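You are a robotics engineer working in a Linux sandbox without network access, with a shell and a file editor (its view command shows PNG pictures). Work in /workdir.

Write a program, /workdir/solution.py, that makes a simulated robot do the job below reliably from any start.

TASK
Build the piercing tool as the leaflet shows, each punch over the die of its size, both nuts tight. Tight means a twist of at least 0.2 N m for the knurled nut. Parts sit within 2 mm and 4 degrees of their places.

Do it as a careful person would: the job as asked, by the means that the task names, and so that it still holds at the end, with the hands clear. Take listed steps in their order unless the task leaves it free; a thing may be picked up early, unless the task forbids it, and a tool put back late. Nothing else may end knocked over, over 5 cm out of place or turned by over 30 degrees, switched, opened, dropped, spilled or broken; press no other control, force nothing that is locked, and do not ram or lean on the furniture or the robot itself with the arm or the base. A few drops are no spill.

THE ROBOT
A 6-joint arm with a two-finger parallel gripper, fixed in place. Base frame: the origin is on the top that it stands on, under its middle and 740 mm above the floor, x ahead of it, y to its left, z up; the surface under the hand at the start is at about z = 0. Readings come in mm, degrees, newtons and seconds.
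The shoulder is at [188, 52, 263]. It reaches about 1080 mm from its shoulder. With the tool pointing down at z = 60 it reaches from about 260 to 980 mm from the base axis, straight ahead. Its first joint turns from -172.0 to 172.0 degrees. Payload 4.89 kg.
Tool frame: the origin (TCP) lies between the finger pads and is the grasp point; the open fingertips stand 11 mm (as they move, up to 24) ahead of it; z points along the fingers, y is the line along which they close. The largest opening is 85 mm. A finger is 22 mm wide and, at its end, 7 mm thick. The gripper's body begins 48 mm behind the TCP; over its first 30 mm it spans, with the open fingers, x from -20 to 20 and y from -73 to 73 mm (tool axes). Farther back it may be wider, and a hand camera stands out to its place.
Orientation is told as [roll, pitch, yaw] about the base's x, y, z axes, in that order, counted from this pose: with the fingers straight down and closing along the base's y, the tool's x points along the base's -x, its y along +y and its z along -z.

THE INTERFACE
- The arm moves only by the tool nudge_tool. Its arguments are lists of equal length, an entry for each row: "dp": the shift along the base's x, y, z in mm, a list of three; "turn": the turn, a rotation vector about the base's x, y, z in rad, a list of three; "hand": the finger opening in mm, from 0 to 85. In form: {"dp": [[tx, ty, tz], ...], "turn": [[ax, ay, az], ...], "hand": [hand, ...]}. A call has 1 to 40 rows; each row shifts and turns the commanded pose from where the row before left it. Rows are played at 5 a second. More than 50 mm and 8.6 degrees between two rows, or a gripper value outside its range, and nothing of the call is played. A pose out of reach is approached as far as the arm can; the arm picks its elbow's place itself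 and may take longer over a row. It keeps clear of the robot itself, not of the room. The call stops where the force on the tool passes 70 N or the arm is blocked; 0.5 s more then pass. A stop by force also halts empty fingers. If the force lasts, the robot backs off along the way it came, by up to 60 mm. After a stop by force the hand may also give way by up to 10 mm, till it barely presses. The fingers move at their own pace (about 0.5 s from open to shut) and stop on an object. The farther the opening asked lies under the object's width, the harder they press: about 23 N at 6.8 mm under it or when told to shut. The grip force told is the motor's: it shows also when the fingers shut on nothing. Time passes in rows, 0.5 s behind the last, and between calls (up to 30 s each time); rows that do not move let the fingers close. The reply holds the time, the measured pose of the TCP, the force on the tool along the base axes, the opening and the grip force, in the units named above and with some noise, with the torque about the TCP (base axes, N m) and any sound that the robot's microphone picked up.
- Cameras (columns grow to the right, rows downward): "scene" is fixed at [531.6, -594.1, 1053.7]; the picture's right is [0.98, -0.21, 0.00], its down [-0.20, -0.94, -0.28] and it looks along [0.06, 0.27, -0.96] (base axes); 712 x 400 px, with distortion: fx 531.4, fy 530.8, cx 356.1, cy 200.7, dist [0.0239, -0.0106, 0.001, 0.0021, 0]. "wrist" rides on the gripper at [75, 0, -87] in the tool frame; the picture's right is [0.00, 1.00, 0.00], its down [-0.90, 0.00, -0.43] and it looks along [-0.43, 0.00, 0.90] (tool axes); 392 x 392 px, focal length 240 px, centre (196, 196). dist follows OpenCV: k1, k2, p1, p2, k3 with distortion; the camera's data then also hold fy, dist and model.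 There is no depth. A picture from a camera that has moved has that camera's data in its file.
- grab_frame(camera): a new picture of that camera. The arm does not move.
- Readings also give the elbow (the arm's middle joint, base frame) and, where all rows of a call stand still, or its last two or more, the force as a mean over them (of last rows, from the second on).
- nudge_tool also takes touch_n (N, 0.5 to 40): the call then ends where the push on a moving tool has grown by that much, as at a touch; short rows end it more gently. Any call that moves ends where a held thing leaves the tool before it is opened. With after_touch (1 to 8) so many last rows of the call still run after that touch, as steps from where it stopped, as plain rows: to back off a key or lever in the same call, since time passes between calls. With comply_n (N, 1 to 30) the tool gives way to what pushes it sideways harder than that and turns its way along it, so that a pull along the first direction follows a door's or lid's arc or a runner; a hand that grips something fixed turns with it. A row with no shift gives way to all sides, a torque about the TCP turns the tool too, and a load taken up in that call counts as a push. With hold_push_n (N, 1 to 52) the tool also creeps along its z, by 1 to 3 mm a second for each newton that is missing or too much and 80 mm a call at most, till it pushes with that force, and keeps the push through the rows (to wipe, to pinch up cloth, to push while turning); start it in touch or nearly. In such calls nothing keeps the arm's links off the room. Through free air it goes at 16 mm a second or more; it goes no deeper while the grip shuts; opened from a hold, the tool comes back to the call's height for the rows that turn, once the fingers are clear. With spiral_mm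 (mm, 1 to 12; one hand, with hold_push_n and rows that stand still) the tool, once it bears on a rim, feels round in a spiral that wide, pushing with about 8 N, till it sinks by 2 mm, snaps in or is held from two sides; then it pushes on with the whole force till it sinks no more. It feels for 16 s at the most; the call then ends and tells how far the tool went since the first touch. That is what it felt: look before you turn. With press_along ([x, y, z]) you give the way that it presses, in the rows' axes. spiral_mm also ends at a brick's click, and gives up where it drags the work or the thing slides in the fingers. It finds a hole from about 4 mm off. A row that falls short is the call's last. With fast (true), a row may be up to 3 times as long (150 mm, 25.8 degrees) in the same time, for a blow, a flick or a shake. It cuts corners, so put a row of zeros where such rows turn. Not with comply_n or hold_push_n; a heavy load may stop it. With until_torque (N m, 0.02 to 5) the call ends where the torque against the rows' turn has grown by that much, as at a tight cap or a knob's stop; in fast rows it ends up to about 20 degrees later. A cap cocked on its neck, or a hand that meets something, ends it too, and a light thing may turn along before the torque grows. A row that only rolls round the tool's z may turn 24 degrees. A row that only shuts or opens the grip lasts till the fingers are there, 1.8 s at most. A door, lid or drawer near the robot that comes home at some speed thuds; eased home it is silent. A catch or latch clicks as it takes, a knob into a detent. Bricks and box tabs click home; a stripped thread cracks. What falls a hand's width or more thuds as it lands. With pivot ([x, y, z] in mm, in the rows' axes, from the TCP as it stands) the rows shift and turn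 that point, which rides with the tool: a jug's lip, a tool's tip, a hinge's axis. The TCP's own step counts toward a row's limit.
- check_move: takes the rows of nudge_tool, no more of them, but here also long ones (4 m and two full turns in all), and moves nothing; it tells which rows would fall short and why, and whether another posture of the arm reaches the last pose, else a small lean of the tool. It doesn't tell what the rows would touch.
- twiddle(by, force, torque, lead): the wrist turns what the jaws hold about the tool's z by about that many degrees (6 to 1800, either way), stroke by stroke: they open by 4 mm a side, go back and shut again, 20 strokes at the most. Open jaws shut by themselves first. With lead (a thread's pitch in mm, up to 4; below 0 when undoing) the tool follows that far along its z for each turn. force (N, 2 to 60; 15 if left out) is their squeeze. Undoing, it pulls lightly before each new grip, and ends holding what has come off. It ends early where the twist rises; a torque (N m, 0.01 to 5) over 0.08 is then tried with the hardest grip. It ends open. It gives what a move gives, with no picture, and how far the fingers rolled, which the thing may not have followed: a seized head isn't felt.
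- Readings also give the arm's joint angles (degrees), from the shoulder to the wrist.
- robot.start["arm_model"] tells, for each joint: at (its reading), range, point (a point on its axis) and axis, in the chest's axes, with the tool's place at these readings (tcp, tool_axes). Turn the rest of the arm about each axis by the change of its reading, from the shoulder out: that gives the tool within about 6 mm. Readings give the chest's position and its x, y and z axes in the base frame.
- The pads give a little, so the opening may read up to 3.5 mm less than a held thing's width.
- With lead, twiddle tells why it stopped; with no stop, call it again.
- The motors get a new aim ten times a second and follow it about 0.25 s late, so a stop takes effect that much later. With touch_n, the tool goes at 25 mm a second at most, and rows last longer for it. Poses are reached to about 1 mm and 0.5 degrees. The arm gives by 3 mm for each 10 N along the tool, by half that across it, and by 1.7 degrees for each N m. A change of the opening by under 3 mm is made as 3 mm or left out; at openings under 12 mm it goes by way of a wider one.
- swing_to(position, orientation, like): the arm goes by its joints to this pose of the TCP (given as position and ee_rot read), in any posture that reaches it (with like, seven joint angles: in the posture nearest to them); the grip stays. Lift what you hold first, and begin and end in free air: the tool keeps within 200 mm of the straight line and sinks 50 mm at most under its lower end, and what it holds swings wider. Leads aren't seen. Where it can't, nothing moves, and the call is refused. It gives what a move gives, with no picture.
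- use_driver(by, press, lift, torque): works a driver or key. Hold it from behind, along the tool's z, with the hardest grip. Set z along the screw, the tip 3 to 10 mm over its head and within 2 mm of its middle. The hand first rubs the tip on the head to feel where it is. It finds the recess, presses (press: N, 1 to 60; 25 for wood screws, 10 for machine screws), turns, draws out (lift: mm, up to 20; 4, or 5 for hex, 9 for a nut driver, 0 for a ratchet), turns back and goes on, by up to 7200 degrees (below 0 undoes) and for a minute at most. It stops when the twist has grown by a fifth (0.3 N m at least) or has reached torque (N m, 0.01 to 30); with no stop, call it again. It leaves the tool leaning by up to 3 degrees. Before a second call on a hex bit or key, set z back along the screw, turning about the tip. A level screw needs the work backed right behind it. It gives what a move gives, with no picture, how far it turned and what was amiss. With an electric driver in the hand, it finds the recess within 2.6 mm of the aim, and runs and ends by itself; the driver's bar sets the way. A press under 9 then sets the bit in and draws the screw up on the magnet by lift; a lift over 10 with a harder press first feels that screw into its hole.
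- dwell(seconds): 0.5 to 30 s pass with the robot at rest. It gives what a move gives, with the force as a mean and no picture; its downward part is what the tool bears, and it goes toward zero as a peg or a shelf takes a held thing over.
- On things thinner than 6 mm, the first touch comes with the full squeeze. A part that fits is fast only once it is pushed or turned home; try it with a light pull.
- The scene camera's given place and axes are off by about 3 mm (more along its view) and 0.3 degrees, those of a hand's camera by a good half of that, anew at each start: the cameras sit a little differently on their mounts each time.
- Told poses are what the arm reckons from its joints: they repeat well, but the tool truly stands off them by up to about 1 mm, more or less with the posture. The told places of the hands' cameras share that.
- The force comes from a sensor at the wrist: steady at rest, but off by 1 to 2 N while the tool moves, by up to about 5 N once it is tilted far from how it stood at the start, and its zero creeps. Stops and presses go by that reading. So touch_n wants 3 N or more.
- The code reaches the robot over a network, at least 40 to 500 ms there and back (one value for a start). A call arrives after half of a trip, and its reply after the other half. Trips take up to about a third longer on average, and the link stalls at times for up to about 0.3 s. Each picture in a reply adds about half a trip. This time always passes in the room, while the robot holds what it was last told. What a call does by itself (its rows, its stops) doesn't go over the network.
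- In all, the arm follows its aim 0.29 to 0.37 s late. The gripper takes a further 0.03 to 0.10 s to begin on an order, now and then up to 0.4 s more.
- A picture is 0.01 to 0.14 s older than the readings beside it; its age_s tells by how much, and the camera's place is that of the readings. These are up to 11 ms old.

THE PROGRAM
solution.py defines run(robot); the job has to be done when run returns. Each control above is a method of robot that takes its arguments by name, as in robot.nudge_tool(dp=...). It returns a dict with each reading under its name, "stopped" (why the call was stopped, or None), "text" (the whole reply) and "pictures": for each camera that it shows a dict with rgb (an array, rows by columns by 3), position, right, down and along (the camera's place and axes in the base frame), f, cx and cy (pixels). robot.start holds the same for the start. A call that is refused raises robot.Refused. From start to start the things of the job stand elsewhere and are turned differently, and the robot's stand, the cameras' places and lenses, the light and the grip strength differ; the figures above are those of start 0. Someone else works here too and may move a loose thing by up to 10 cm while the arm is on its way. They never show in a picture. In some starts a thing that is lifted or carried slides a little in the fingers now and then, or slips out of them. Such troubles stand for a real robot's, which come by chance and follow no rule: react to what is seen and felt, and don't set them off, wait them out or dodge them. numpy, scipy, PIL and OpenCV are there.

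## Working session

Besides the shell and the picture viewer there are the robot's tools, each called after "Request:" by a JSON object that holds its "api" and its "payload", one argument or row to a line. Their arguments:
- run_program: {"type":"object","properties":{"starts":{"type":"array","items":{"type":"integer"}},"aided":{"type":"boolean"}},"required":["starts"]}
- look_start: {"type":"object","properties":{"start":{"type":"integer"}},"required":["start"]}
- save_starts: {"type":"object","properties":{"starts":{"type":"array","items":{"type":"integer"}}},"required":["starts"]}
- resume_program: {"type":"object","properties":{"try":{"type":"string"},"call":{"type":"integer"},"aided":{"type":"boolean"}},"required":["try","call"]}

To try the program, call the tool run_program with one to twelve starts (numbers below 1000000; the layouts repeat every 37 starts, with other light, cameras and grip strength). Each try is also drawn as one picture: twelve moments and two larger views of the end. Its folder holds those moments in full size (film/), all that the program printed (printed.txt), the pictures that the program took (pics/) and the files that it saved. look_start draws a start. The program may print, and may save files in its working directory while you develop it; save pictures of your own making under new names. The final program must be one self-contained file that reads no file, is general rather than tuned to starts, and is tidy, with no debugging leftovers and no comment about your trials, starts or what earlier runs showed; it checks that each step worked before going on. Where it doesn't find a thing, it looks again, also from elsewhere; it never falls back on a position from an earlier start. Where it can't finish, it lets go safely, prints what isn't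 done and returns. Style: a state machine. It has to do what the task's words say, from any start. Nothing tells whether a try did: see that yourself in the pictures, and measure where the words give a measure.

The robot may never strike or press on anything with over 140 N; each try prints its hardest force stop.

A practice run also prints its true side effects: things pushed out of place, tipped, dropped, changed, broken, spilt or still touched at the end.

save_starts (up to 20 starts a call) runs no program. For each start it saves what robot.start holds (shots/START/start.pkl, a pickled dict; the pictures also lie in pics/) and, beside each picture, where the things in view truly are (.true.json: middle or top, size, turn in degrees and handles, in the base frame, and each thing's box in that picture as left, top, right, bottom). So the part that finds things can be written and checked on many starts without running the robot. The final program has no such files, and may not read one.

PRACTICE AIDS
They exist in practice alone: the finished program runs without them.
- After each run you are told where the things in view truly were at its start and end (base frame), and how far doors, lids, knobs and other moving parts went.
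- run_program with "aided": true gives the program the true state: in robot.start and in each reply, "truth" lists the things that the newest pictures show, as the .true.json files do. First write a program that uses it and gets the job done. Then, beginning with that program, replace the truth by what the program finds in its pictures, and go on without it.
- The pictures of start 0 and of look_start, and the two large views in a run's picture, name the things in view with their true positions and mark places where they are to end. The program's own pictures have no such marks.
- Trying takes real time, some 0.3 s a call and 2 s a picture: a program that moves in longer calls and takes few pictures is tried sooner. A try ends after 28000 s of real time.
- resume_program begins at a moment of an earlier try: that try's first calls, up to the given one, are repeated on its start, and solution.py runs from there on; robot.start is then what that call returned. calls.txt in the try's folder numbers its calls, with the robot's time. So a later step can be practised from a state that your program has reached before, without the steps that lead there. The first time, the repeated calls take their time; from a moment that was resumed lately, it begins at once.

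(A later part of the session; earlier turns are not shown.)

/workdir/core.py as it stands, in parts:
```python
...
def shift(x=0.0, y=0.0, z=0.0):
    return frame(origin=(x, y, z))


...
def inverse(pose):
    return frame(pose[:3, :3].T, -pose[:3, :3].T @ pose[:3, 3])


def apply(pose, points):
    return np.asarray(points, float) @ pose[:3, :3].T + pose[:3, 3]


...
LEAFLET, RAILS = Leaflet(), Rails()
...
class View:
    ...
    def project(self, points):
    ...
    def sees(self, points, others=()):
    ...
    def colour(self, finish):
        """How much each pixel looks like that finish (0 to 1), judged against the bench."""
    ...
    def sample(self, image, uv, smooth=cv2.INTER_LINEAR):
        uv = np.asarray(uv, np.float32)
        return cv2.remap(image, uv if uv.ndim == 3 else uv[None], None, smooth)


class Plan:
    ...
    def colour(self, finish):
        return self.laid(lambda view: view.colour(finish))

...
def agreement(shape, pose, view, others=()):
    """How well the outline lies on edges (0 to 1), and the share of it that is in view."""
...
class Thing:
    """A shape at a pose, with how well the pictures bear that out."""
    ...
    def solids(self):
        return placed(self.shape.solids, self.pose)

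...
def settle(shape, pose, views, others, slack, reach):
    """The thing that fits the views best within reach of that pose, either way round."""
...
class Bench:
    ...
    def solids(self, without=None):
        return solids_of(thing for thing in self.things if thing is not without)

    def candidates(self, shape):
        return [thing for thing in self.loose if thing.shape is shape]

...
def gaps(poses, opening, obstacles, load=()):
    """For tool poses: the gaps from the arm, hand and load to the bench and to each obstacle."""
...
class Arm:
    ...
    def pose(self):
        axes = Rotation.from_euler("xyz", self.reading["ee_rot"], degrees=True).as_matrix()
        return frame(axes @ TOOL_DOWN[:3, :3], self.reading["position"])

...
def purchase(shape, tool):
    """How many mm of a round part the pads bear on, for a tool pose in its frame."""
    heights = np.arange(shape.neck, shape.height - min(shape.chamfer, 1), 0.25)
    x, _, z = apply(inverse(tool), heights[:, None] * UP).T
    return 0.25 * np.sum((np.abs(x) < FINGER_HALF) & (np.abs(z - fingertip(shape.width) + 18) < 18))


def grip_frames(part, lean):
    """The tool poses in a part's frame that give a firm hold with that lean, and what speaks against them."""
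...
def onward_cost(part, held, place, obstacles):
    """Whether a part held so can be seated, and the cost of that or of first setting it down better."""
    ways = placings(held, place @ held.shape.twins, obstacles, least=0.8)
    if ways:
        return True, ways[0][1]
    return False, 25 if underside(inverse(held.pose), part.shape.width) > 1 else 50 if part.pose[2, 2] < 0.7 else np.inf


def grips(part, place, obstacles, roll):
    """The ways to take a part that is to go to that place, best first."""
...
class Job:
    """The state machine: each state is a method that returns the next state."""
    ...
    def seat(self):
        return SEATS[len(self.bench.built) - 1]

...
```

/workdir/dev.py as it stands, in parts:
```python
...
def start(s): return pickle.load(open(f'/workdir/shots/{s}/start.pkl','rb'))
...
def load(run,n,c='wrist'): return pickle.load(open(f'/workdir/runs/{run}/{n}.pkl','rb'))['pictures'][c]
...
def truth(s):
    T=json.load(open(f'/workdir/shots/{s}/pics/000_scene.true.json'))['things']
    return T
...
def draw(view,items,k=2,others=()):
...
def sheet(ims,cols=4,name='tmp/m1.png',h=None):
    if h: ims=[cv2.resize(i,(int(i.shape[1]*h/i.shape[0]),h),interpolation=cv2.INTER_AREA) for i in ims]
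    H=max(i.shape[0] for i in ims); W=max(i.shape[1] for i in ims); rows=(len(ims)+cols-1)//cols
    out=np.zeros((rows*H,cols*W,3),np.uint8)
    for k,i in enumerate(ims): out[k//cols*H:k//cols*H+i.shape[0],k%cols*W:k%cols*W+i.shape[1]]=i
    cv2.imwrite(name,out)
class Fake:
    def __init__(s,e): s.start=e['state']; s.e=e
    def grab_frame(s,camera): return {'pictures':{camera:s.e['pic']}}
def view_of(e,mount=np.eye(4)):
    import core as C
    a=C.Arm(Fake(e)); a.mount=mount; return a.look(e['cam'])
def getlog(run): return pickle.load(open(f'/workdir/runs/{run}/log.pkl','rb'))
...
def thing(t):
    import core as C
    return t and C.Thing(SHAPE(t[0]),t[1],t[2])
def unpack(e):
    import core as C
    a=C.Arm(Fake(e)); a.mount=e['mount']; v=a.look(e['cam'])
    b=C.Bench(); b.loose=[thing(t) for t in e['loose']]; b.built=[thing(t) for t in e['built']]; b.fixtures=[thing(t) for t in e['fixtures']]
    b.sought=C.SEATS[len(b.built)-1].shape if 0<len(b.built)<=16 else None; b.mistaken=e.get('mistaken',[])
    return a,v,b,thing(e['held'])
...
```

```bash
cd /workdir && cat > t_g.py <<'E'
from dev import *; import core as C, sys, time
np.set_printoptions(precision=1,suppress=True,linewidth=200)
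run,n=sys.argv[1].split(':'); e=[e for e in getlog(run) if e['n']>=int(n)][0]
arm,v,b,h=unpack(e); job=C.Job(Fake(e)); job.arm,job.bench=arm,b
print(e['n'],e['tag'],[(t.shape.name,t.middle) for t in b.things])
for part in b.candidates(job.seat.shape) or [thing(e['part'])]:
    obstacles=b.solids(part); t0=time.time()
    G=C.grips(part,job.seat_pose,obstacles,arm.roll); print(part.middle,part.pose[:3,2].round(2),len(G),time.time()-t0)
    for g in G[:8]: print('  ',round(g.cost,1),g.direct,g.tool[:3,2].round(2),g.tool[:3,3])
    shape=part.shape; spins=part.pose@shape.twins
    spins = spins[(np.abs(spins[:, 2, 1]) < 0.14) & ((spins[:, 2, 2] > -0.7) | (shape.neck > 0))]
    names=['bench']; 
    owners=[t.shape.name for t in b.things if t is not part for s in t.solids]+['self']*len(part.solids)+['stand']*4+['bench']
    for lean in C.LEANS:
        for tool,cost in C.grip_frames(part,lean):
            T=C.gaps(spins@tool,shape.width+C.NARROW,obstacles+part.solids)
            k=T.min(1).argmax()
            print(lean,cost,'purch',C.purchase(shape,tool),'best gap',T[k].min().round(1),owners[T[k].argmin()],(spins[k]@tool)[:3,2].round(2),C.onward_cost(part,C.Thing(shape,C.inverse(tool)),job.seat_pose,obstacles) if T[k].min()>-3 else '')
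E
./py t_g.py 030_start51:330
```

```text
Traceback (most recent call last):
  File "/workdir/t_g.py", line 4, in <module>
    arm,v,b,h=unpack(e); job=C.Job(Fake(e)); job.arm,job.bench=arm,b
                             ~~~~~^^^^^^^^^
  File "/workdir/core.py", line 1406, in __init__
    self.troubles = Setback, robot.Refused
                             ^^^^^^^^^^^^^
AttributeError: 'Fake' object has no attribute 'Refused'
```

```bash
cd /workdir && ./py t_g.py 030_start53:118 | cut -c1-400
```

```text
Traceback (most recent call last):
  File "/workdir/t_g.py", line 4, in <module>
    arm,v,b,h=unpack(e); job=C.Job(Fake(e)); job.arm,job.bench=arm,b
                             ~~~~~^^^^^^^^^
  File "/workdir/core.py", line 1406, in __init__
    self.troubles = Setback, robot.Refused
                             ^^^^^^^^^^^^^
AttributeError: 'Fake' object has no attribute 'Refused'
```

```bash
cd /workdir && sed -i 's/^class Fake:/class Fake:\n    Refused=KeyError/' dev.py && ./py t_g.py 030_start51:330 | cut -c1-700; ./py t_g.py 030_start53:118 | cut -c1-900
```

```text
330 sight [('leaflet', array([508.2, -35.1,   1. ])), ('holder', array([ 839.8, -189.8,   13. ])), ('rails', array([ 269.8, -284.9,    5. ])), ('large punch', array([927.6, -95.1,  26.5])), ('backing plate', array([ 271.1, -322.7,   16.6])), ('knurled nut', array([1027.6, -307.6,    9. ])), ('knurled nut', array([ 715. , -289.9,    9. ])), ('medium punch', array([ 630.4, -150.3,    6.4])), ('bolster', array([ 550.1, -280. ,   11.3])), ('guide pillar', array([ 477.8, -279.9,   47.5])), ('guide pillar', array([ 621.7, -279.7,   47.6])), ('small die bush', array([ 526. , -279.6,   22.6])), ('medium die bush', array([ 547.8, -279.7,   22.6])), ('large die bush', array([ 574. , -279.7,   22.7])),
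[ 630.4 -150.3    6.4] [-0.  -1.   0.1] 6 1.2457246780395508
   64.8 False [-0.  -0.1 -1. ] [ 630.4 -178.2   26.7]
   66.0 False [-0.  -0.1 -1. ] [ 630.4 -175.4   26.5]
   66.0 False [-0.  -0.1 -1. ] [ 630.4 -178.2   26.7]
   67.2 False [-0.  -0.1 -1. ] [ 630.4 -175.4   26.5]
   67.4 False [-0.  -0.1 -1. ] [ 630.4 -166.9   25.9]
   68.6 False [-0.  -0.1 -1. ] [ 630.4 -166.9   25.9]
0 0 purch 7.5 best gap -50.1 bolster [ 0.   1.  -0.1] 
0 1 purch 9.5 best gap -50.3 bolster [ 0.   1.  -0.1] 
0 2 purch 9.5 best gap -50.9 bolster [ 0.   1.  -0.1] 
10 1.0 purch 6.0 best gap -67.6 bench [0.  1.  0.1] 
10 4.25 purch 4.75 best gap -63.5 bench [ 0.   1.  -0.2] 
10 1 purch 8.75 best gap -67.8 bench [0.  1.  0.1] 
10 3 purch 7.75 best gap -63.7 bench [ 0.   1.  -0.2] 
10 2 purch 9.5 best gap -68.4 bench [0.  1.  0.1] 
10 4 purch 9.5 best gap -64.3 bench [ 0.   1.  -0.2] 
-10 1.0 purch 6.0 best gap -48.0 stripper plate [ 0.   1.  -0.2] 
-10 4.25 purch 4.75 best gap -44.3 die spring [ 0.   1.  -0.2] 
-10 1 purch 8.75 best gap -47.8 stripper plate [ 0.   1.  -0.2] 
-10 3 purch 7.75 best gap -44.1 die spring [ 0.   1.  -0.2] 
-10 2 purch 9.5 best gap -47.2 stripper plate [ 0.   1.  -0.2] 
-10 4 purch 9.5 best gap -44.3 stripper plate [ 0.   1.  -0.2] 
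20 1.75 purch 5.25 best gap -49.0 die spring [ 0.   0.9 -0.4] 
20 1 purch 8.0 best gap -49.7 die spring [ 0.   0.9 -0.4] 
20 5.0 purch 5.0 best gap -49.7 die spring [ 0.   0.9 -0.4] 
20 2 purch 9.5 best gap -47.7 bench [ 0.   0.9 -0.4] 
20 4 purch 9.5 best gap -47.1 punch plate [ 0.   0.9 -0.4] 
-20 1.75 purch 5.25 best gap -49.0 die spring [ 0.   0.9 -0.4] 
-20 1 purch 8.0 best gap -49.7 die spring [ 0.   0.9 -0.4] 
-20 5.0 purch 5.0 best gap -49.7 die spring [ 0.   0.9 -0.4] 
-20 2 purch 9.5 best gap -46.3 die spring [ 0.   0.9 -0.4] 
-20 4 purch 9.5 best gap -47.1 punch plate [ 0.   0.9 -0.4] 
30 1.75 purch 5.25 best gap -45.3 die spring [ 0.   0.8 -0.6] 
30 1 purch 8.0 best gap -45.5 die spring [ 0.   0.8 -0.6] 
30 2 purch 9.5 best gap -42.6 guide pillar [ 0.   0.8 -0.6] 
30 4 purch 9.5 best gap -45.0 punch plate [ 0.   0.8 -0.6] 
-30 1.75 purch 5.25 best gap -45.3 die spring [ 0.   0.8 -0.6] 
-30 1 purch 8.0 best gap -45.5 die spring [ 0.   0.8 -0.6] 
-30 2 purch 9.5 best gap -42.6 guide pillar [ 0.   0.8 -0.6] 
-30 4 purch 9.5 best gap -45.0 punch plate [ 0.   0.8 -0.6] 
38 1.0 purch 6.0 best gap -40.9 punch plate [ 0.   0.7 -0.7] 
38 1 purch 9.0 best gap -41.1 punch plate [ 0.   0.7 -0.7] 
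38 2 purch 9.5 best gap -40.6 punch plate [ 0.   0.7 -0.7] 
38 4 purch 9.5 best gap -32.1 punch plate [ 0.   0.7 -0.7] 
-38 1.0 purch 6.0 best gap -40.9 punch plate [ 0.   0.7 -0.7] 
-38 1 purch 9.0 best gap -41.1 punch plate [ 0.   0.7 -0.7] 
-38 2 purch 9.5 best gap -40.6 punch plate [ 0.   0.7 -0.7] 
-38 4 purch 9.5 best gap -32.1 punch plate [ 0.   0.7 -0.7] 
45 0 purch 7.5 best gap -31.5 punch plate [ 0.   0.7 -0.8] 
45 1 purch 9.5 best gap -31.3 punch plate [ 0.   0.7 -0.8] 
45 2 purch 9.5 best gap -27.4 punch plate [ 0.   0.7 -0.8] 
45 4 purch 9.5 best gap -19.6 punch plate [ 0.   0.7 -0.8] 
-45 0 purch 7.5 best gap -31.5 punch plate [ 0.   0.7 -0.8] 
-45 1 purch 9.5 best gap -31.6 die spring [ 0.   0.7 -0.8] 
-45 2 purch 9.5 best gap -27.4 punch plate [ 0.   0.7 -0.8] 
-45 4 purch 9.5 best gap -24.1 guide pillar [ 0.   0.7 -0.8] 
55 1.25 purch 5.75 best gap -15.3 punch plate [ 0.   0.5 -0.9] 
55 1 purch 8.5 best gap -15.0 punch plate [ 0.   0.5 -0.9] 
55 2 purch 9.5 best gap -17.0 die spring [ 0.   0.5 -0.9] 
55 4 purch 9.5 best gap -25.4 punch plate [ 0.   0.5 -0.9] 
-55 1.25 purch 5.75 best gap -23.2 punch plate [ 0.   0.5 -0.9] 
-55 1 purch 8.5 best gap -23.3 punch plate [ 0.   0.5 -0.9] 
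-55 2 purch 9.5 best gap -23.9 punch plate [ 0.   0.5 -0.9] 
-55 4 purch 9.5 best gap -14.8 punch plate [ 0.   0.5 -0.9] 
90 0 purch 7.5 best gap -3.0 bench [-0.  -0.1 -1. ] 
90 2 purch 7.5 best gap 1.8 bench [-0.  -0.1 -1. ] (False, 50)
90 1 purch 9.5 best gap -3.2 bench [-0.  -0.1 -1. ] 
90 3 purch 9.5 best gap 1.6 bench [-0.  -0.1 -1. ] (False, 50)
90 2 purch 9.5 best gap -3.8 bench [-0.  -0.1 -1. ] 
90 4 purch 9.5 best gap 1.0 bench [-0.  -0.1 -1. ] (False, 50)
-90 0 purch 7.5 best gap -3.0 bench [-0.  -0.1 -1. ] 
-90 2 purch 7.5 best gap 1.8 bench [-0.  -0.1 -1. ] (False, 50)
-90 1 purch 9.5 best gap -3.2 bench [-0.  -0.1 -1. ] 
-90 3 purch 9.5 best gap 1.6 bench [-0.  -0.1 -1. ] (False, 50)
-90 2 purch 9.5 best gap -3.8 bench [-0.  -0.1 -1. ] 
-90 4 purch 9.5 best gap 1.0 bench [-0.  -0.1 -1. ] (False, 50)
118 search [('leaflet', array([434.8, -99.2,   1. ])), ('holder', array([ 840. , -239.8,   13. ])), ('die plate', array([ 268.1, -312.1,   14.6])), ('punch plate', array([ 270.5, -222.8,   14.5])), ('small punch', array([ 884.7, -239.7,   30.5])), ('die spring', array([ 878.9, -430.3,   15. ])), ('die spring', array([ 576.8, -249.5,   15. ])), ('knurled nut', array([ 860.4, -165.9,    9. ])), ('medium punch', array([ 720.4, -416.8,   26.5])), ('large punch', array([ 682.6, -467.7,   26.5])), ('knurled nut', array([ 924.9, -302.9,    9. ])), ('large die bush', array([ 990.2, -143.1,    8.5])), ('bolster', array([ 549.9, -330.1,   10.8])), ('guide pillar', array([ 477.6, -330. ,   47.3])), ('guide pillar', array([ 621.9, -330.2,   47.3])), ('small die bush', array([ 526. , -329.9,   22.3]))]
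[1061.6 -221.1    8.5] [0. 0. 1.] 0 0.5229663848876953
0 0.5 purch 6.5 best gap -inf leaflet [-0. -0. -1.] 
0 1 purch 14.5 best gap -inf leaflet [-0. -0. -1.] 
10 2.0 purch 5.0 best gap -inf leaflet [-0.2 -0.  -1. ] 
10 5.0 purch 4.0 best gap -inf leaflet [-0.2 -0.  -1. ] 
10 1 purch 13.0 best gap -inf leaflet [-0.2 -0.  -1. ] 
10 3 purch 12.0 best gap -inf leaflet [-0.2 -0.  -1. ] 
-10 2.0 purch 5.0 best gap -inf leaflet [ 0.2 -0.  -1. ] 
-10 5.0 purch 4.0 best gap -inf leaflet [ 0.2 -0.  -1. ] 
-10 1 purch 13.0 best gap -inf leaflet [ 0.2 -0.  -1. ] 
-10 3 purch 12.0 best gap -inf leaflet [ 0.2 -0.  -1. ] 
20 2.75 purch 4.25 best gap -inf leaflet [-0.3 -0.  -0.9] 
20 1 purch 12.25 best gap -inf leaflet [-0.3 -0.  -0.9] 
20 3 purch 9.75 best gap -inf leaflet [-0.3 -0.  -0.9] 
-20 2.75 purch 4.25 best gap -inf leaflet [ 0.3 -0.  -0.9] 
-20 1 purch 12.25 best gap -inf leaflet [ 0.3 -0.  -0.9] 
-20 3 purch 9.75 best gap -inf leaflet [ 0.3 -0.  -0.9] 
30 2.75 purch 4.25 best gap -22.8 leaflet [ 0.5 -0.  -0.9] 
30 1 purch 12.25 best gap -25.6 leaflet [ 0.5 -0.  -0.9] 
30 3 purch 7.75 best gap -17.5 leaflet [ 0.5 -0.  -0.9] 
-30 2.75 purch 4.25 best gap -19.6 leaflet [ 0.5 -0.1 -0.9] 
-30 1 purch 12.25 best gap -22.7 leaflet [ 0.5 -0.1 -0.9] 
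-30 3 purch 7.75 best gap -13.7 leaflet [ 0.5 -0.1 -0.9] 
38 1.75 purch 5.25 best gap -11.8 leaflet [ 0.5 -0.3 -0.8] 
38 1 purch 13.25 best gap -15.0 leaflet [ 0.5 -0.3 -0.8] 
38 3.25 purch 6.75 best gap -7.5 leaflet [ 0.5 -0.3 -0.8] 
-38 1.75 purch 5.25 best gap -9.6 leaflet [ 0.6 -0.2 -0.8] 
-38 1 purch 13.25 best gap -12.2 leaflet [ 0.6 -0.2 -0.8] 
-38 3.25 purch 6.75 best gap -6.9 leaflet [ 0.6 -0.2 -0.8] 
45 0.25 purch 6.75 best gap -14.0 leaflet [ 0.7 -0.  -0.7] 
45 1 purch 14.75 best gap -16.2 leaflet [ 0.7 -0.  -0.7] 
45 3.75 purch 6.25 best gap -12.4 leaflet [ 0.7 -0.  -0.7] 
-45 0.25 purch 6.75 best gap -9.4 leaflet [ 0.7 -0.2 -0.7] 
-45 1 purch 14.75 best gap -11.9 leaflet [ 0.7 -0.2 -0.7] 
-45 3.75 purch 6.25 best gap -7.2 leaflet [ 0.6 -0.3 -0.7] 
55 2.25 purch 4.75 best gap -21.0 leaflet [ 0.8 -0.  -0.6] 
55 1 purch 12.75 best gap -23.4 leaflet [ 0.8 -0.  -0.6] 
55 3.0 purch 7.0 best gap -20.0 leaflet [ 0.8 -0.  -0.6] 
-55 2.25 purch 4.75 best gap -16.6 leaflet [ 0.8 -0.2 -0.6] 
-55 1 purch 12.75 best gap -19.7 leaflet [ 0.8 -0.2 -0.6] 
-55 3.0 purch 7.0 best gap -15.3 leaflet [ 0.8 -0.2 -0.6] 
90 0.5 purch 6.5 best gap -inf leaflet [-1. -0.  0.] 
90 2.5 purch 6.5 best gap -inf leaflet [-1. -0.  0.] 
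90 1 purch 14.5 best gap -inf leaflet [-1. -0.  0.] 
90 3 purch 14.5 best gap -inf leaflet [-1. -0.  0.] 
-90 0.5 purch 6.5 best gap -inf leaflet [ 1.  0. -0.] 
-90 2.5 purch 6.5 best gap -inf leaflet [ 1.  0. -0.] 
-90 1 purch 14.5 best gap -inf leaflet [ 1.  0. -0.] 
-90 3 purch 14.5 best gap -inf leaflet [ 1.  0. -0.] 
```

```bash
cd /workdir && cat t_plan.py; ./py - <<'E'
from dev import *
for s in (16,5):
    print(s,[(t['name'],t['centre']) for t in truth(s)])
L=pickle.load(open('tmp/leaf.pkl','rb')); print(L[16],L[5])
st=start(16); 
for j in st['arm_model']['joints'] if 'joints' in st['arm_model'] else [st['arm_model']]: print(j)
E
head -12 runs/030_start53/trace.txt | cut -c1-250
```

```text
from dev import *
from core import *
import time,sys
np.set_printoptions(precision=1,suppress=True,linewidth=200)
SH={s.name:s for s in PLATES+TURNED}
def world(s):
    o,ex,ey=bolster_truth(s); B=frame(np.c_[ex,ey,UP],o)
    b=Bench(); b.built=[Thing(BOLSTER,B)]
    b.fixtures=[Thing(HOLDER,B@shift(290,90,0)),Thing(RAILS,B@shift(-280,-5,0)@turn('z',90)),Thing(LEAFLET,pickle.load(open('tmp/leaf.pkl','rb'))[s])]
    for t in truth(s):
        sh=SH[t['name']]
        z=t['foot_top_z'][0] if not t['tilt'] else t['centre'][2]-t['size'][2]/2
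        b.loose.append(Thing(sh,shift(*t['centre'][:2],z)@turn('z',t['yaw'])))
    return b,B
if __name__=='__main__':
  for s in [int(a) for a in sys.argv[1:]] or [x for x in STARTS if x<37 or x==50]:
    b,B=world(s); t0=time.time(); out=[]; roll=0
    for seat in SEATS:
        place=B@shift(seat.x,0,seat.z)
        opts=[(g,p) for p in b.candidates(seat.shape) for g in grips(p,place,b.solids(p),roll)[:1]]
        if not opts:
            p=b.candidates(seat.shape)[0]
            out.append(f'[NONE {seat.shape.name} {p.pose[:3,3]}]')
        else:
            g,p=min(opts,key=lambda o:o[0].cost)
            lean=angle(g.tool[:3,2],-UP)
            hv=hover(g.tool,g.opening,p.ceiling,b.solids())
            ok=room([hv],g.opening,b.solids())[0]
            out.append(f"{g.cost:.0f}"+(f"/L{lean:.0f}" if lean>1 else '')+('' if g.direct else f'[STAGE {seat.shape.name}]')+('n' if g.opening<p.shape.width+10 else '')+(f'[hover {ok:.0f}]' if ok<5 else ''))
        b.loose.remove(p); b.built.append(Thing(seat.shape,place))
    print(s,' '.join(out),f't{time.time()-t0:.0f}',flush=True)
16 [('guide pillar', [750.0, -240.0, 48.0]), ('guide pillar', [795.0, -240.0, 48.0]), ('small die bush', [871.0, -315.0, 9.0]), ('medium die bush', [1062.0, -221.0, 9.0]), ('large die bush', [990.0, -143.0, 9.0]), ('die plate', [268.0, -313.0, 15.0]), ('stripper plate', [270.0, -446.0, 15.0]), ('die spring', [577.0, -250.0, 15.0]), ('die spring', [879.0, -431.0, 15.0]), ('punch plate', [270.0, -224.0, 29.0]), ('small punch', [885.0, -240.0, 31.0]), ('medium punch', [721.0, -417.0, 27.0]), ('large punch', [683.0, -468.0, 27.0]), ('backing plate', [270.0, -372.0, 15.0]), ('knurled nut', [861.0, -166.0, 9.0]), ('knurled nut', [925.0, -303.0, 9.0])]
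5 [('guide pillar', [750.0, -240.0, 48.0]), ('guide pillar', [795.0, -240.0, 48.0]), ('small die bush', [629.0, -254.0, 9.0]), ('medium die bush', [728.0, -395.0, 9.0]), ('large die bush', [970.0, -479.0, 9.0]), ('die plate', [268.0, -338.0, 15.0]), ('stripper plate', [270.0, -446.0, 15.0]), ('die spring', [848.0, -154.0, 15.0]), ('die spring', [969.0, -315.0, 15.0]), ('punch plate', [444.0, -216.0, 19.0]), ('small punch', [885.0, -240.0, 31.0]), ('medium punch', [1030.0, -383.0, 27.0]), ('large punch', [735.0, -301.0, 27.0]), ('backing plate', [594.0, -467.0, 5.0]), ('knurled nut', [950.0, -376.0, 9.0]), ('knurled nut', [772.0, -505.0, 9.0])]
[[ 9.99258139e-01  3.85119276e-02 -4.64561752e-05  5.40801425e+02]
 [-3.85119249e-02  9.99258139e-01  5.77596323e-05 -1.17896809e+02]
 [ 4.86461459e-05 -5.59276660e-05  9.99999997e-01 -6.58398437e-03]
 [ 0.00000000e+00  0.00000000e+00  0.00000000e+00  1.00000000e+00]] [[ 9.89364115e-01 -1.45460124e-01  2.56634630e-05  4.60436539e+02]
 [ 1.45460124e-01  9.89364115e-01  3.52328462e-07 -1.10554125e+02]
 [-2.54417591e-05  3.38442938e-06  1.00000000e+00  2.17379576e-03]
 [ 0.00000000e+00  0.00000000e+00  0.00000000e+00  1.00000000e+00]]
{'at': [-33.92, 3.46, 0.0, 111.66, 115.22, 89.99, -33.87], 'range': [[-170.0, 170.0], [-95.0, 112.0], [0.0, 0.0], [2.0, 164.0], [-66.0, 273.0], [-170.0, 170.0], [-175.0, 175.0]], 'point': [[60.0, 0.0, 0.0], [137.0, 114.5, 0.0], [137.0, 114.5, 0.0], [85.2, -8.5, 424.3], [379.7, -206.6, 257.9], [450.6, -101.2, 257.9], [533.7, -157.1, 158.1]], 'axis': [[0.0, 0.0, 1.0], [0.5581, 0.8298, 0.0], [0.0, 0.0, 0.0], [0.5581, 0.8298, 0.0], [-0.5581, -0.8298, 0.0], [-0.8298, 0.5581, -0.0018], [0.0015, -0.0009, -1.0]], 'slides': [False, False, False, False, False, False, False], 'tcp': [533.9, -157.2, 16.0], 'tool_axes':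 [[-1.0, 0.001, -0.0015], [0.001, 1.0, -0.0009], [0.0015, -0.0009, -1.0]]}
  find_bolster #0-5 
  find_leaflet #5-8 [(array([434.8, -99.2]), 0.58)]
  calibrate #8-24 (array([ 549.7, -329.9,   -0.1]), array([-0.7,  0.4, -2.7]))
  survey #24-60 ([0.58, np.float64(0.62)], 14, '0.67 0.65 0.60 0.55 0.53 0.78 0.64 0.68 0.63 0.63 0.62 0.61 0.60 0.57')
== 1 guide pillar #60 t=83.6
  sight #62-63 [ 795.1 -240.2    4. ] 0.63 err [ 0.1 -0.2 -0.5] tilt 0.0/0 lean 0 cost 0.1
  aim #66-69 held 0.70 d [-0.  -0.   0.2] 0.0 err [-0.7 -0.5  0.1] tilt 0.2/0 | [bolster 0.89 [ 549.4 -329.8   -0.2]]
      #72 nudge [7] pos [477.6, -330.3, 88.8] F [0.3, -0.1, 0.9] o 15.5 g 21.8  | stopped in row 18: touch 
  insert #69-72 short 0.1
  check #75-76 [pillar 0.62 [ 477.6 -330.     3.8]] [bolster 0.93 [ 549.4 -329.7   -0.2]] err [-0.4  0.  -0.7] tilt 0.1/0
== 2 guide pillar #76 t=124.9
  sight #78-79 [ 749.8 -239.9    4. ] 0.65 err [-0.2  0.1 -0.5] tilt 0.0/0 lean 0 cost 0.0
```

```bash
cd /workdir && cat > t_lf.py <<'E'
from dev import *; import core as C, sys
np.set_printoptions(precision=1,suppress=True,linewidth=200)
L=getlog(sys.argv[1]); lf=thing([e for e in L if e['tag']=='survey'][0]['fixtures'][0]); ims=[]
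for e in L:
    if e['tag'] in('find_bolster','find_leaflet'):
        v=view_of(e); ims.append(draw(v,[(lf.shape,lf.pose)],2))
sheet(ims,3,h=500)
E
./py t_lf.py 030_start53; grep -h find_leaflet runs/0[23]*/trace.txt | sed 's/.*array//' | tr '\n' ' '
```

```text
([ 507.2, -106.7]), 0.77)] ([  96.9, -511.7]), 0.83)] ([625. , -91.3]), 0.74)] ([ 543.6, -113.5]), 0.62)] ([ 477.9, -104.6]), 0.79)] ([ 531.2, -128.4]), 0.67)] ([476.5,  -4.3]), 0.73)] ([ 470.9, -112.7]), 0.75)] ([ 140.5, -444.1]), 0.79)] ([ 140. , -476.7]), 0.76)] ([359. , 356.3]), 0.7)] ([ 338.4, -360.3]), 0.81)] ([ 541.3, -123.5]), 0.69)] ([ 570.6, -131.2]), 0.7)] ([597.2, -96.7]), 0.77)] ([524.8, -39.4]), 0.61)] ([524.3, -87.5]), 0.67)] ([ 535.8, -117.2]), 0.74)] ([517.2, -89. ]), 0.74)] ([ 117.5, -610.7]), 0.93)] ([559.9, -51.9]), 0.58)] ([ 634.8, -104.8]), 0.8)] ([ 493.8, -140.7]), 0.74)] ([582.5, -66.9]), 0.75)] ([ 647.9, -106.3]), 0.78)] ([580.3, -67.4]), 0.66)] ([ 569.2, -125.6]), 0.75)] ([ 506.8, -100.2]), 0.71)] ([  97. , -512.3]), 0.88)] ([508.2, -35.1]), 0.78)] ([434.8, -99.2]), 0.58)] ([ 542.4, -139.3]), 0.75)] ([ 469. , -112.4]), 0.79)] ([ 486. , -102.4]), 0.77)] ([ 141.1, -444.4]), 0.78)] ([359.4, 354.7]), 0.74)] 
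```

View /workdir/tmp/m1.png

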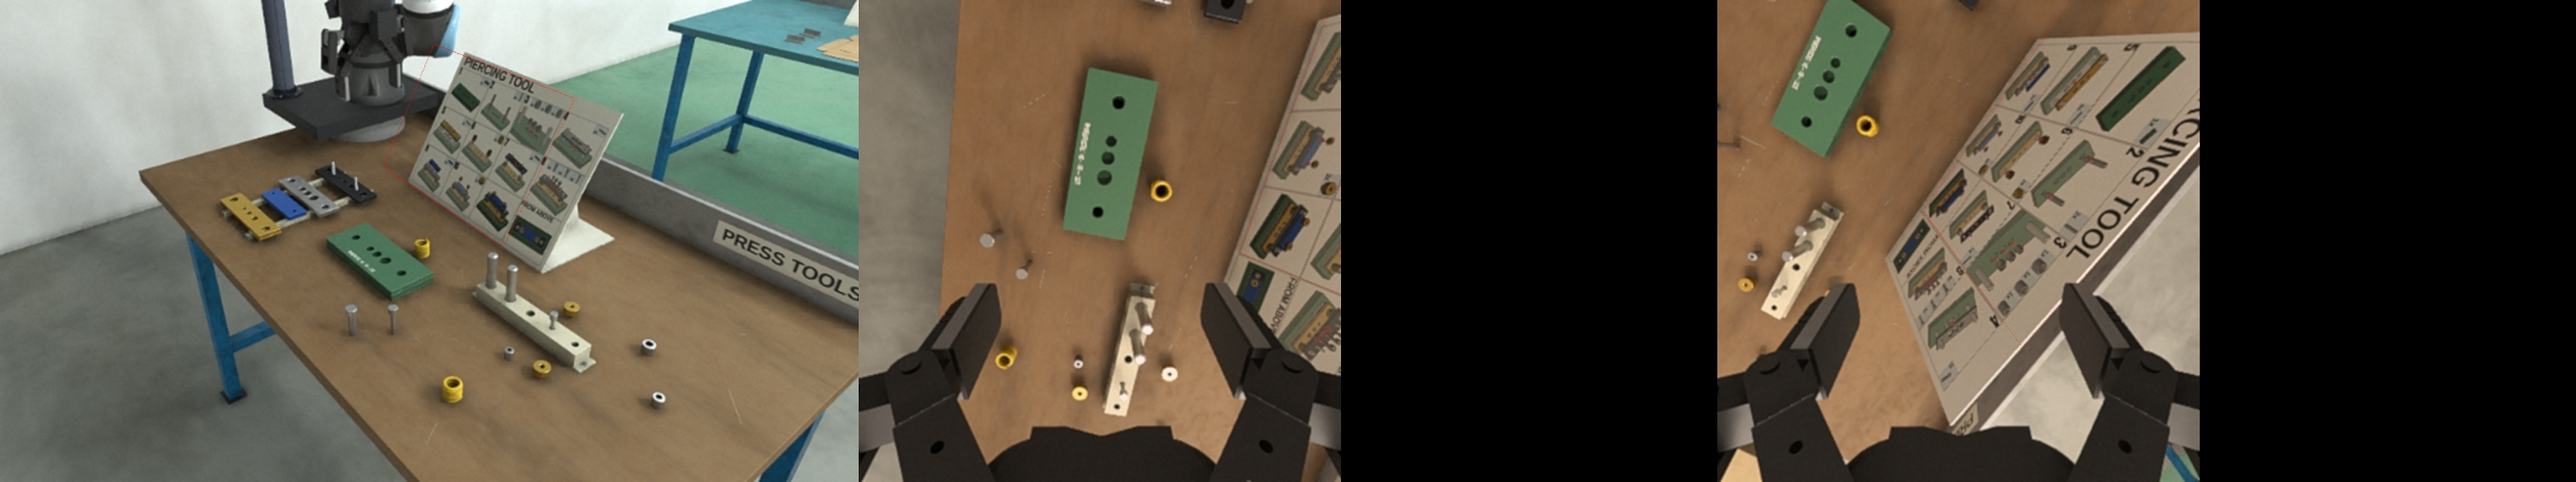

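```bash
cd /workdir && cat > t_lf2.py <<'E'
from dev import *; import core as C, sys, glob, os, time
np.set_printoptions(precision=1,suppress=True,linewidth=200)
if not os.path.exists('tmp/lfviews.pkl'):
    D={}
    for d in sorted(glob.glob('runs/0[123]*')):
        run=os.path.basename(d)
        if int(run[:3])<18 or not os.path.exists(d+'/log.pkl'): continue
        L=getlog(run); S=[e for e in L if e['tag']=='survey']
        if S and 'fixtures' in S[0]: D[run]=([e for e in L if e['tag'] in('find_bolster','find_leaflet','calibrate','survey')],S[0]['fixtures'][0])
    pickle.dump(D,open('tmp/lfviews.pkl','wb'))
D=pickle.load(open('tmp/lfviews.pkl','rb')); T=pickle.load(open('tmp/leaf.pkl','rb'))
for run,(E,lf) in D.items():
    V=[view_of(e) for e in E if e['tag'] in('find_bolster','find_leaflet')]; lf=thing(lf); s=int(run[9:])%37; s=50 if s==13 else s
    out=[C.settle(C.LEAFLET,lf.pose@C.shift(x),V[1:],(),C.LEVEL,10) for x in (-210,-105,0,105,210)]
    print(run,len(V),C.apply(C.inverse(T[s]),lf.pose[:3,3])[:2],' '.join(f'{t.score:.2f}' for t in out),'|',' '.join(f'{C.agreement(C.LEAFLET,out[2].pose,v)[1]:.2f}' for v in V))
E
./py t_lf2.py
```

```text
018_start0 3 [-4.9 -1.4] 0.43 0.48 0.71 0.66 0.50 | 0.64 0.33 0.67
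018_start1 3 [ 2.1 -2.8] 0.39 0.54 0.76 0.45 0.42 | 0.88 0.11 0.54
018_start10 3 [-1.9 -8.7] 0.66 0.64 0.73 0.56 0.60 | 1.00 0.41 0.88
018_start2 3 [-0.5 -0.2] 0.49 0.54 0.87 0.61 0.47 | 0.59 0.00 0.63
018_start3 3 [0.5 0.6] 0.50 0.48 0.86 0.61 0.41 | 0.63 0.18 0.58
018_start4 3 [-1.3  0.4] 0.56 0.52 0.80 0.60 0.47 | 0.58 0.32 0.80
018_start6 3 [-6.6 -8.6] 0.62 0.50 0.75 0.60 0.47 | 0.45 0.27 0.76
018_start7 3 [ 5.4 -4.4] 0.55 0.54 0.74 0.54 0.50 | 0.65 0.22 0.69
018_start8 3 [ 5.9 -3.3] 0.71 0.70 0.77 0.51 0.49 | 0.49 0.29 0.72
018_start9 3 [-0.7 -6.4] 0.48 0.57 0.63 0.49 0.47 | 0.64 0.32 0.63
022_start11 3 [ -5.8 -14.9] 0.71 0.72 0.77 0.49 0.41 | 0.78 0.26 0.70
022_start12 3 [-5.   3.1] 0.53 0.56 0.83 0.64 0.50 | 0.85 0.11 0.62
022_start15 3 [-10.2  -3.2] 0.54 0.51 0.74 0.65 0.52 | 0.77 0.31 0.65
022_start16 4 [2.7 4.5] 0.55 0.47 0.62 0.56 0.55 | 0.79 0.35 0.73 0.69
022_start17 3 [-1.9 -5.9] 0.44 0.54 0.79 0.51 0.43 | 0.54 0.27 0.56
022_start23 3 [-6.6  1.8] 0.75 0.72 0.62 0.44 0.43 | 0.86 0.27 0.77
022_start24 3 [-5.1  8.7] 0.39 0.50 0.73 0.45 0.38 | 0.53 0.26 0.61
022_start26 3 [-7.2  0.1] 0.36 0.51 0.75 0.44 0.38 | 0.85 0.16 0.61
022_start32 3 [-1.9 -5.4] 0.46 0.48 0.79 0.61 0.46 | 0.78 0.20 0.68
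022_start35 3 [-5.9 -5.6] 0.50 0.46 0.76 0.56 0.63 | 0.90 0.25 0.72
022_start36 3 [ -6.4 -11.9] 0.55 0.47 0.70 0.55 0.52 | 0.86 0.23 0.83
022_start50 3 [3.  3.8] 0.55 0.54 0.81 0.60 0.47 | 0.92 0.12 0.59
029_start18 3 [ -2.1 -13.2] 0.43 0.44 0.70 0.53 0.46 | 1.00 0.37 0.83
029_start19 3 [0.  1.5] 0.60 0.58 0.70 0.59 0.47 | 0.68 0.38 0.82
029_start21 3 [-2.2  2.7] 0.52 0.63 0.77 0.58 0.52 | 0.56 0.31 0.77
029_start22 3 [7.3 7.2] 0.43 0.53 0.67 0.44 0.37 | 0.63 0.18 0.62
029_start25 3 [-4.2 -5.3] 0.49 0.58 0.67 0.48 0.44 | 0.77 0.20 0.61
029_start27 3 [-2.4  2.3] 0.48 0.59 0.74 0.53 0.49 | 0.77 0.27 0.64
029_start29 3 [ 1.1 -2.1] 0.64 0.58 0.74 0.56 0.47 | 0.59 0.32 0.79
029_start30 3 [-2.7 -0.6] 0.45 0.58 0.93 0.60 0.44 | 0.60 0.16 0.60
029_start31 3 [-4.4 -1.1] 0.56 0.55 0.72 0.53 0.53 | 0.81 0.36 0.81
029_start33 3 [-2.   1.2] 0.56 0.56 0.81 0.65 0.68 | 0.64 0.40 0.80
029_start34 3 [ 7.5 -7.3] 0.66 0.64 0.74 0.54 0.48 | 0.60 0.40 0.82
029_start7 3 [ 5.3 -4.4] 0.54 0.55 0.75 0.55 0.50 | 0.65 0.22 0.69
030_start37 3 [-1.8  0.2] 0.58 0.44 0.78 0.63 0.64 | 0.43 0.29 0.80
030_start44 3 [ 3.1 -4.6] 0.54 0.66 0.66 0.58 0.65 | 0.72 0.35 0.77
030_start47 3 [-1.3 -7.6] 0.61 0.52 0.75 0.46 0.44 | 0.77 0.38 0.80
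030_start48 3 [-4.2 -8.7] 0.46 0.50 0.56 0.34 0.40 | 0.86 0.23 0.62
030_start49 3 [-5.6  3. ] 0.45 0.55 0.88 0.58 0.45 | 0.74 0.14 0.60
030_start51 3 [2.9 0. ] 0.44 0.57 0.78 0.50 0.43 | 1.00 0.14 0.60
030_start53 3 [-106.7   14.6] 0.30 0.62 0.61 0.57 0.40 | 1.00 0.32 0.60
030_start57 3 [5.1 1. ] 0.64 0.59 0.75 0.60 0.45 | 1.00 0.40 0.81
030_start63 3 [-9.1  0.5] 0.67 0.72 0.80 0.43 0.40 | 1.00 0.36 0.63
030_start65 3 [-4.7  8.7] 0.41 0.55 0.77 0.47 0.45 | 0.84 0.15 0.61
030_start69 3 [-2.2 -6. ] 0.44 0.45 0.78 0.60 0.49 | 1.00 0.26 0.71
030_start73 3 [ -5.8 -10.3] 0.54 0.53 0.74 0.61 0.61 | 0.63 0.29 0.77
```

```bash
cd /workdir && cat > t_lf3.py <<'E'
from dev import *; import core as C, sys
from core import *
np.set_printoptions(precision=1,suppress=True,linewidth=200)
D=pickle.load(open('tmp/lfviews.pkl','rb')); T=pickle.load(open('tmp/leaf.pkl','rb'))
def merits(pose, views):
    xs = np.arange(-500, 501, 5.0)
    strip = apply(pose @ LEAFLET.board, [(x, y, 0) for y in range(15, 80, 15) for x in xs])
    votes = sum(view.sees(strip) * (0.5 - view.sample(view.colour("wood"), view.project(strip))[0]) for view in views)
    kernel = np.r_[[-1] * 8, [1] * 8, [0.3] * 69, [1] * 8, [-1] * 8]
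    return xs, np.convolve(votes.reshape(-1, len(xs)).sum(0), kernel, "same")
for run,(E,lf) in D.items():
    V=[view_of(e) for e in E if e['tag'] in('find_bolster','find_leaflet')]; lf=thing(lf)
    xs,m=merits(lf.pose,V); k=m.argmax()
    print(run,xs[k],m[k].round(),m[np.abs(xs-xs[k])>40].max().round(),end=' | ')
E
./py t_lf3.py
```

```text
018_start0 0.0 271.0 138.0 | 018_start1 0.0 224.0 94.0 | 018_start10 0.0 347.0 117.0 | 018_start2 5.0 199.0 81.0 | 018_start3 0.0 242.0 104.0 | 018_start4 0.0 317.0 146.0 | 018_start6 0.0 262.0 105.0 | 018_start7 -5.0 267.0 118.0 | 018_start8 0.0 269.0 125.0 | 018_start9 0.0 293.0 124.0 | 022_start11 0.0 247.0 146.0 | 022_start12 0.0 252.0 78.0 | 022_start15 0.0 257.0 136.0 | 022_start16 0.0 425.0 168.0 | 022_start17 0.0 252.0 120.0 | 022_start23 5.0 252.0 147.0 | 022_start24 5.0 259.0 127.0 | 022_start26 5.0 239.0 108.0 | 022_start32 0.0 242.0 95.0 | 022_start35 0.0 275.0 124.0 | 022_start36 0.0 296.0 131.0 | 022_start50 0.0 213.0 123.0 | 029_start18 0.0 312.0 140.0 | 029_start19 0.0 348.0 127.0 | 029_start21 0.0 313.0 122.0 | 029_start22 -5.0 222.0 115.0 | 029_start25 0.0 240.0 123.0 | 029_start27 0.0 284.0 132.0 | 029_start29 0.0 313.0 123.0 | 029_start30 0.0 281.0 90.0 | 029_start31 0.0 325.0 122.0 | 029_start33 0.0 327.0 124.0 | 029_start34 0.0 327.0 120.0 | 029_start7 -5.0 267.0 118.0 | 030_start37 0.0 281.0 126.0 | 030_start44 0.0 319.0 133.0 | 030_start47 0.0 286.0 129.0 | 030_start48 0.0 239.0 126.0 | 030_start49 0.0 222.0 99.0 | 030_start51 0.0 206.0 135.0 | 030_start53 110.0 244.0 150.0 | 030_start57 0.0 330.0 136.0 | 030_start63 0.0 228.0 174.0 | 030_start65 0.0 240.0 108.0 | 030_start69 0.0 268.0 129.0 | 030_start73 0.0 297.0 105.0 | 
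```

```bash
cd /workdir && cat > t_r.py <<'E'
from dev import *; import core as C, sys
from core import *
np.set_printoptions(precision=1,suppress=True,linewidth=200)
M=pickle.load(open('runs/030_start73/moves.pkl','rb'))
for m in M:
    if 236<m['n']<246: print(m['n'],m['tag'],m['position'],m['ee_rot'],m['joint angles'],len(m['args'].get('dp',[])))
m=[m for m in M if m['n']==238 or m['n']==239][-1]
p=[x for x in M if x['n']<m['n']][-1]
print(np.array(p['position'])+np.cumsum(m['args']['dp'],0))
E
./py t_r.py; grep -m3 -n "would" runs/030_start73/calls.txt | cut -c1-300; sed -n 243,247p runs/030_start73/calls.txt | cut -c1-400; grep -h "check would" runs/0[23]*/trace.txt | grep -v 030_start73 | sed 's/.*(row [0-9]*: //' | cut -c1-40 | sed 's/by [0-9.]*//' | sort | uniq -c | sort -rn | head; grep -c "check would" runs/0[23]*/trace.txt | grep -v ":0"
```

```text
239 approach [53.7, 252.4, 104.1] [0.0, 9.6, 75.0] [61.7, -8.0, 0.0, 154.0, 136.6, 92.2, -13.1] 10
241 pick [53.9, 252.6, 75.6] [-0.1, 10.4, 75.0] [62.0, 0.2, 0.0, 155.3, 145.4, 92.4, -12.7] 3
242 pick [53.9, 252.7, 75.7] [-0.1, 10.4, 75.0] [62.0, 0.2, 0.0, 155.3, 145.4, 92.4, -12.7] 4
243 pick [53.7, 252.4, 105.9] [-0.1, 10.4, 75.0] [62.0, -8.0, 0.0, 153.3, 135.2, 92.4, -12.7] 1
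[[196.2 520.1 155.8]
 [168.6 488.1 149.1]
 [143.6 454.7 142.3]
 [121.2 420.2 135.5]
 [101.5 384.7 128.8]
 [ 84.5 348.3 122. ]
 [ 70.3 311.3 115.2]
 [ 58.8 273.8 108.5]
 [ 53.6 252.2 104.6]
 [ 53.6 252.2 104.6]]
243 377.6 s nudge_tool
244 378.2 s check_move
245 378.9 s check_move
246 379.5 s check_move
247 380.0 s check_move
    499 the arm would meet the robot's body; sho
runs/022_start12/trace.txt:2
runs/022_start15/trace.txt:2
runs/022_start16/trace.txt:2
runs/022_start23/trace.txt:3
runs/022_start24/trace.txt:31
runs/022_start32/trace.txt:28
runs/022_start35/trace.txt:25
runs/022_start36/trace.txt:9
runs/022_start50/trace.txt:11
runs/024_start23/trace.txt:3
runs/026_start23/trace.txt:2
runs/029_start18/trace.txt:2
runs/029_start19/trace.txt:6
runs/029_start21/trace.txt:2
runs/029_start22/trace.txt:4
runs/029_start25/trace.txt:2
runs/029_start27/trace.txt:2
runs/029_start29/trace.txt:2
runs/029_start30/trace.txt:10
runs/029_start33/trace.txt:5
runs/029_start7/trace.txt:10
runs/030_start37/trace.txt:2
runs/030_start44/trace.txt:2
runs/030_start47/trace.txt:2
runs/030_start49/trace.txt:2
runs/030_start57/trace.txt:2
runs/030_start65/trace.txt:1
runs/030_start69/trace.txt:4
runs/030_start73/trace.txt:321
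```

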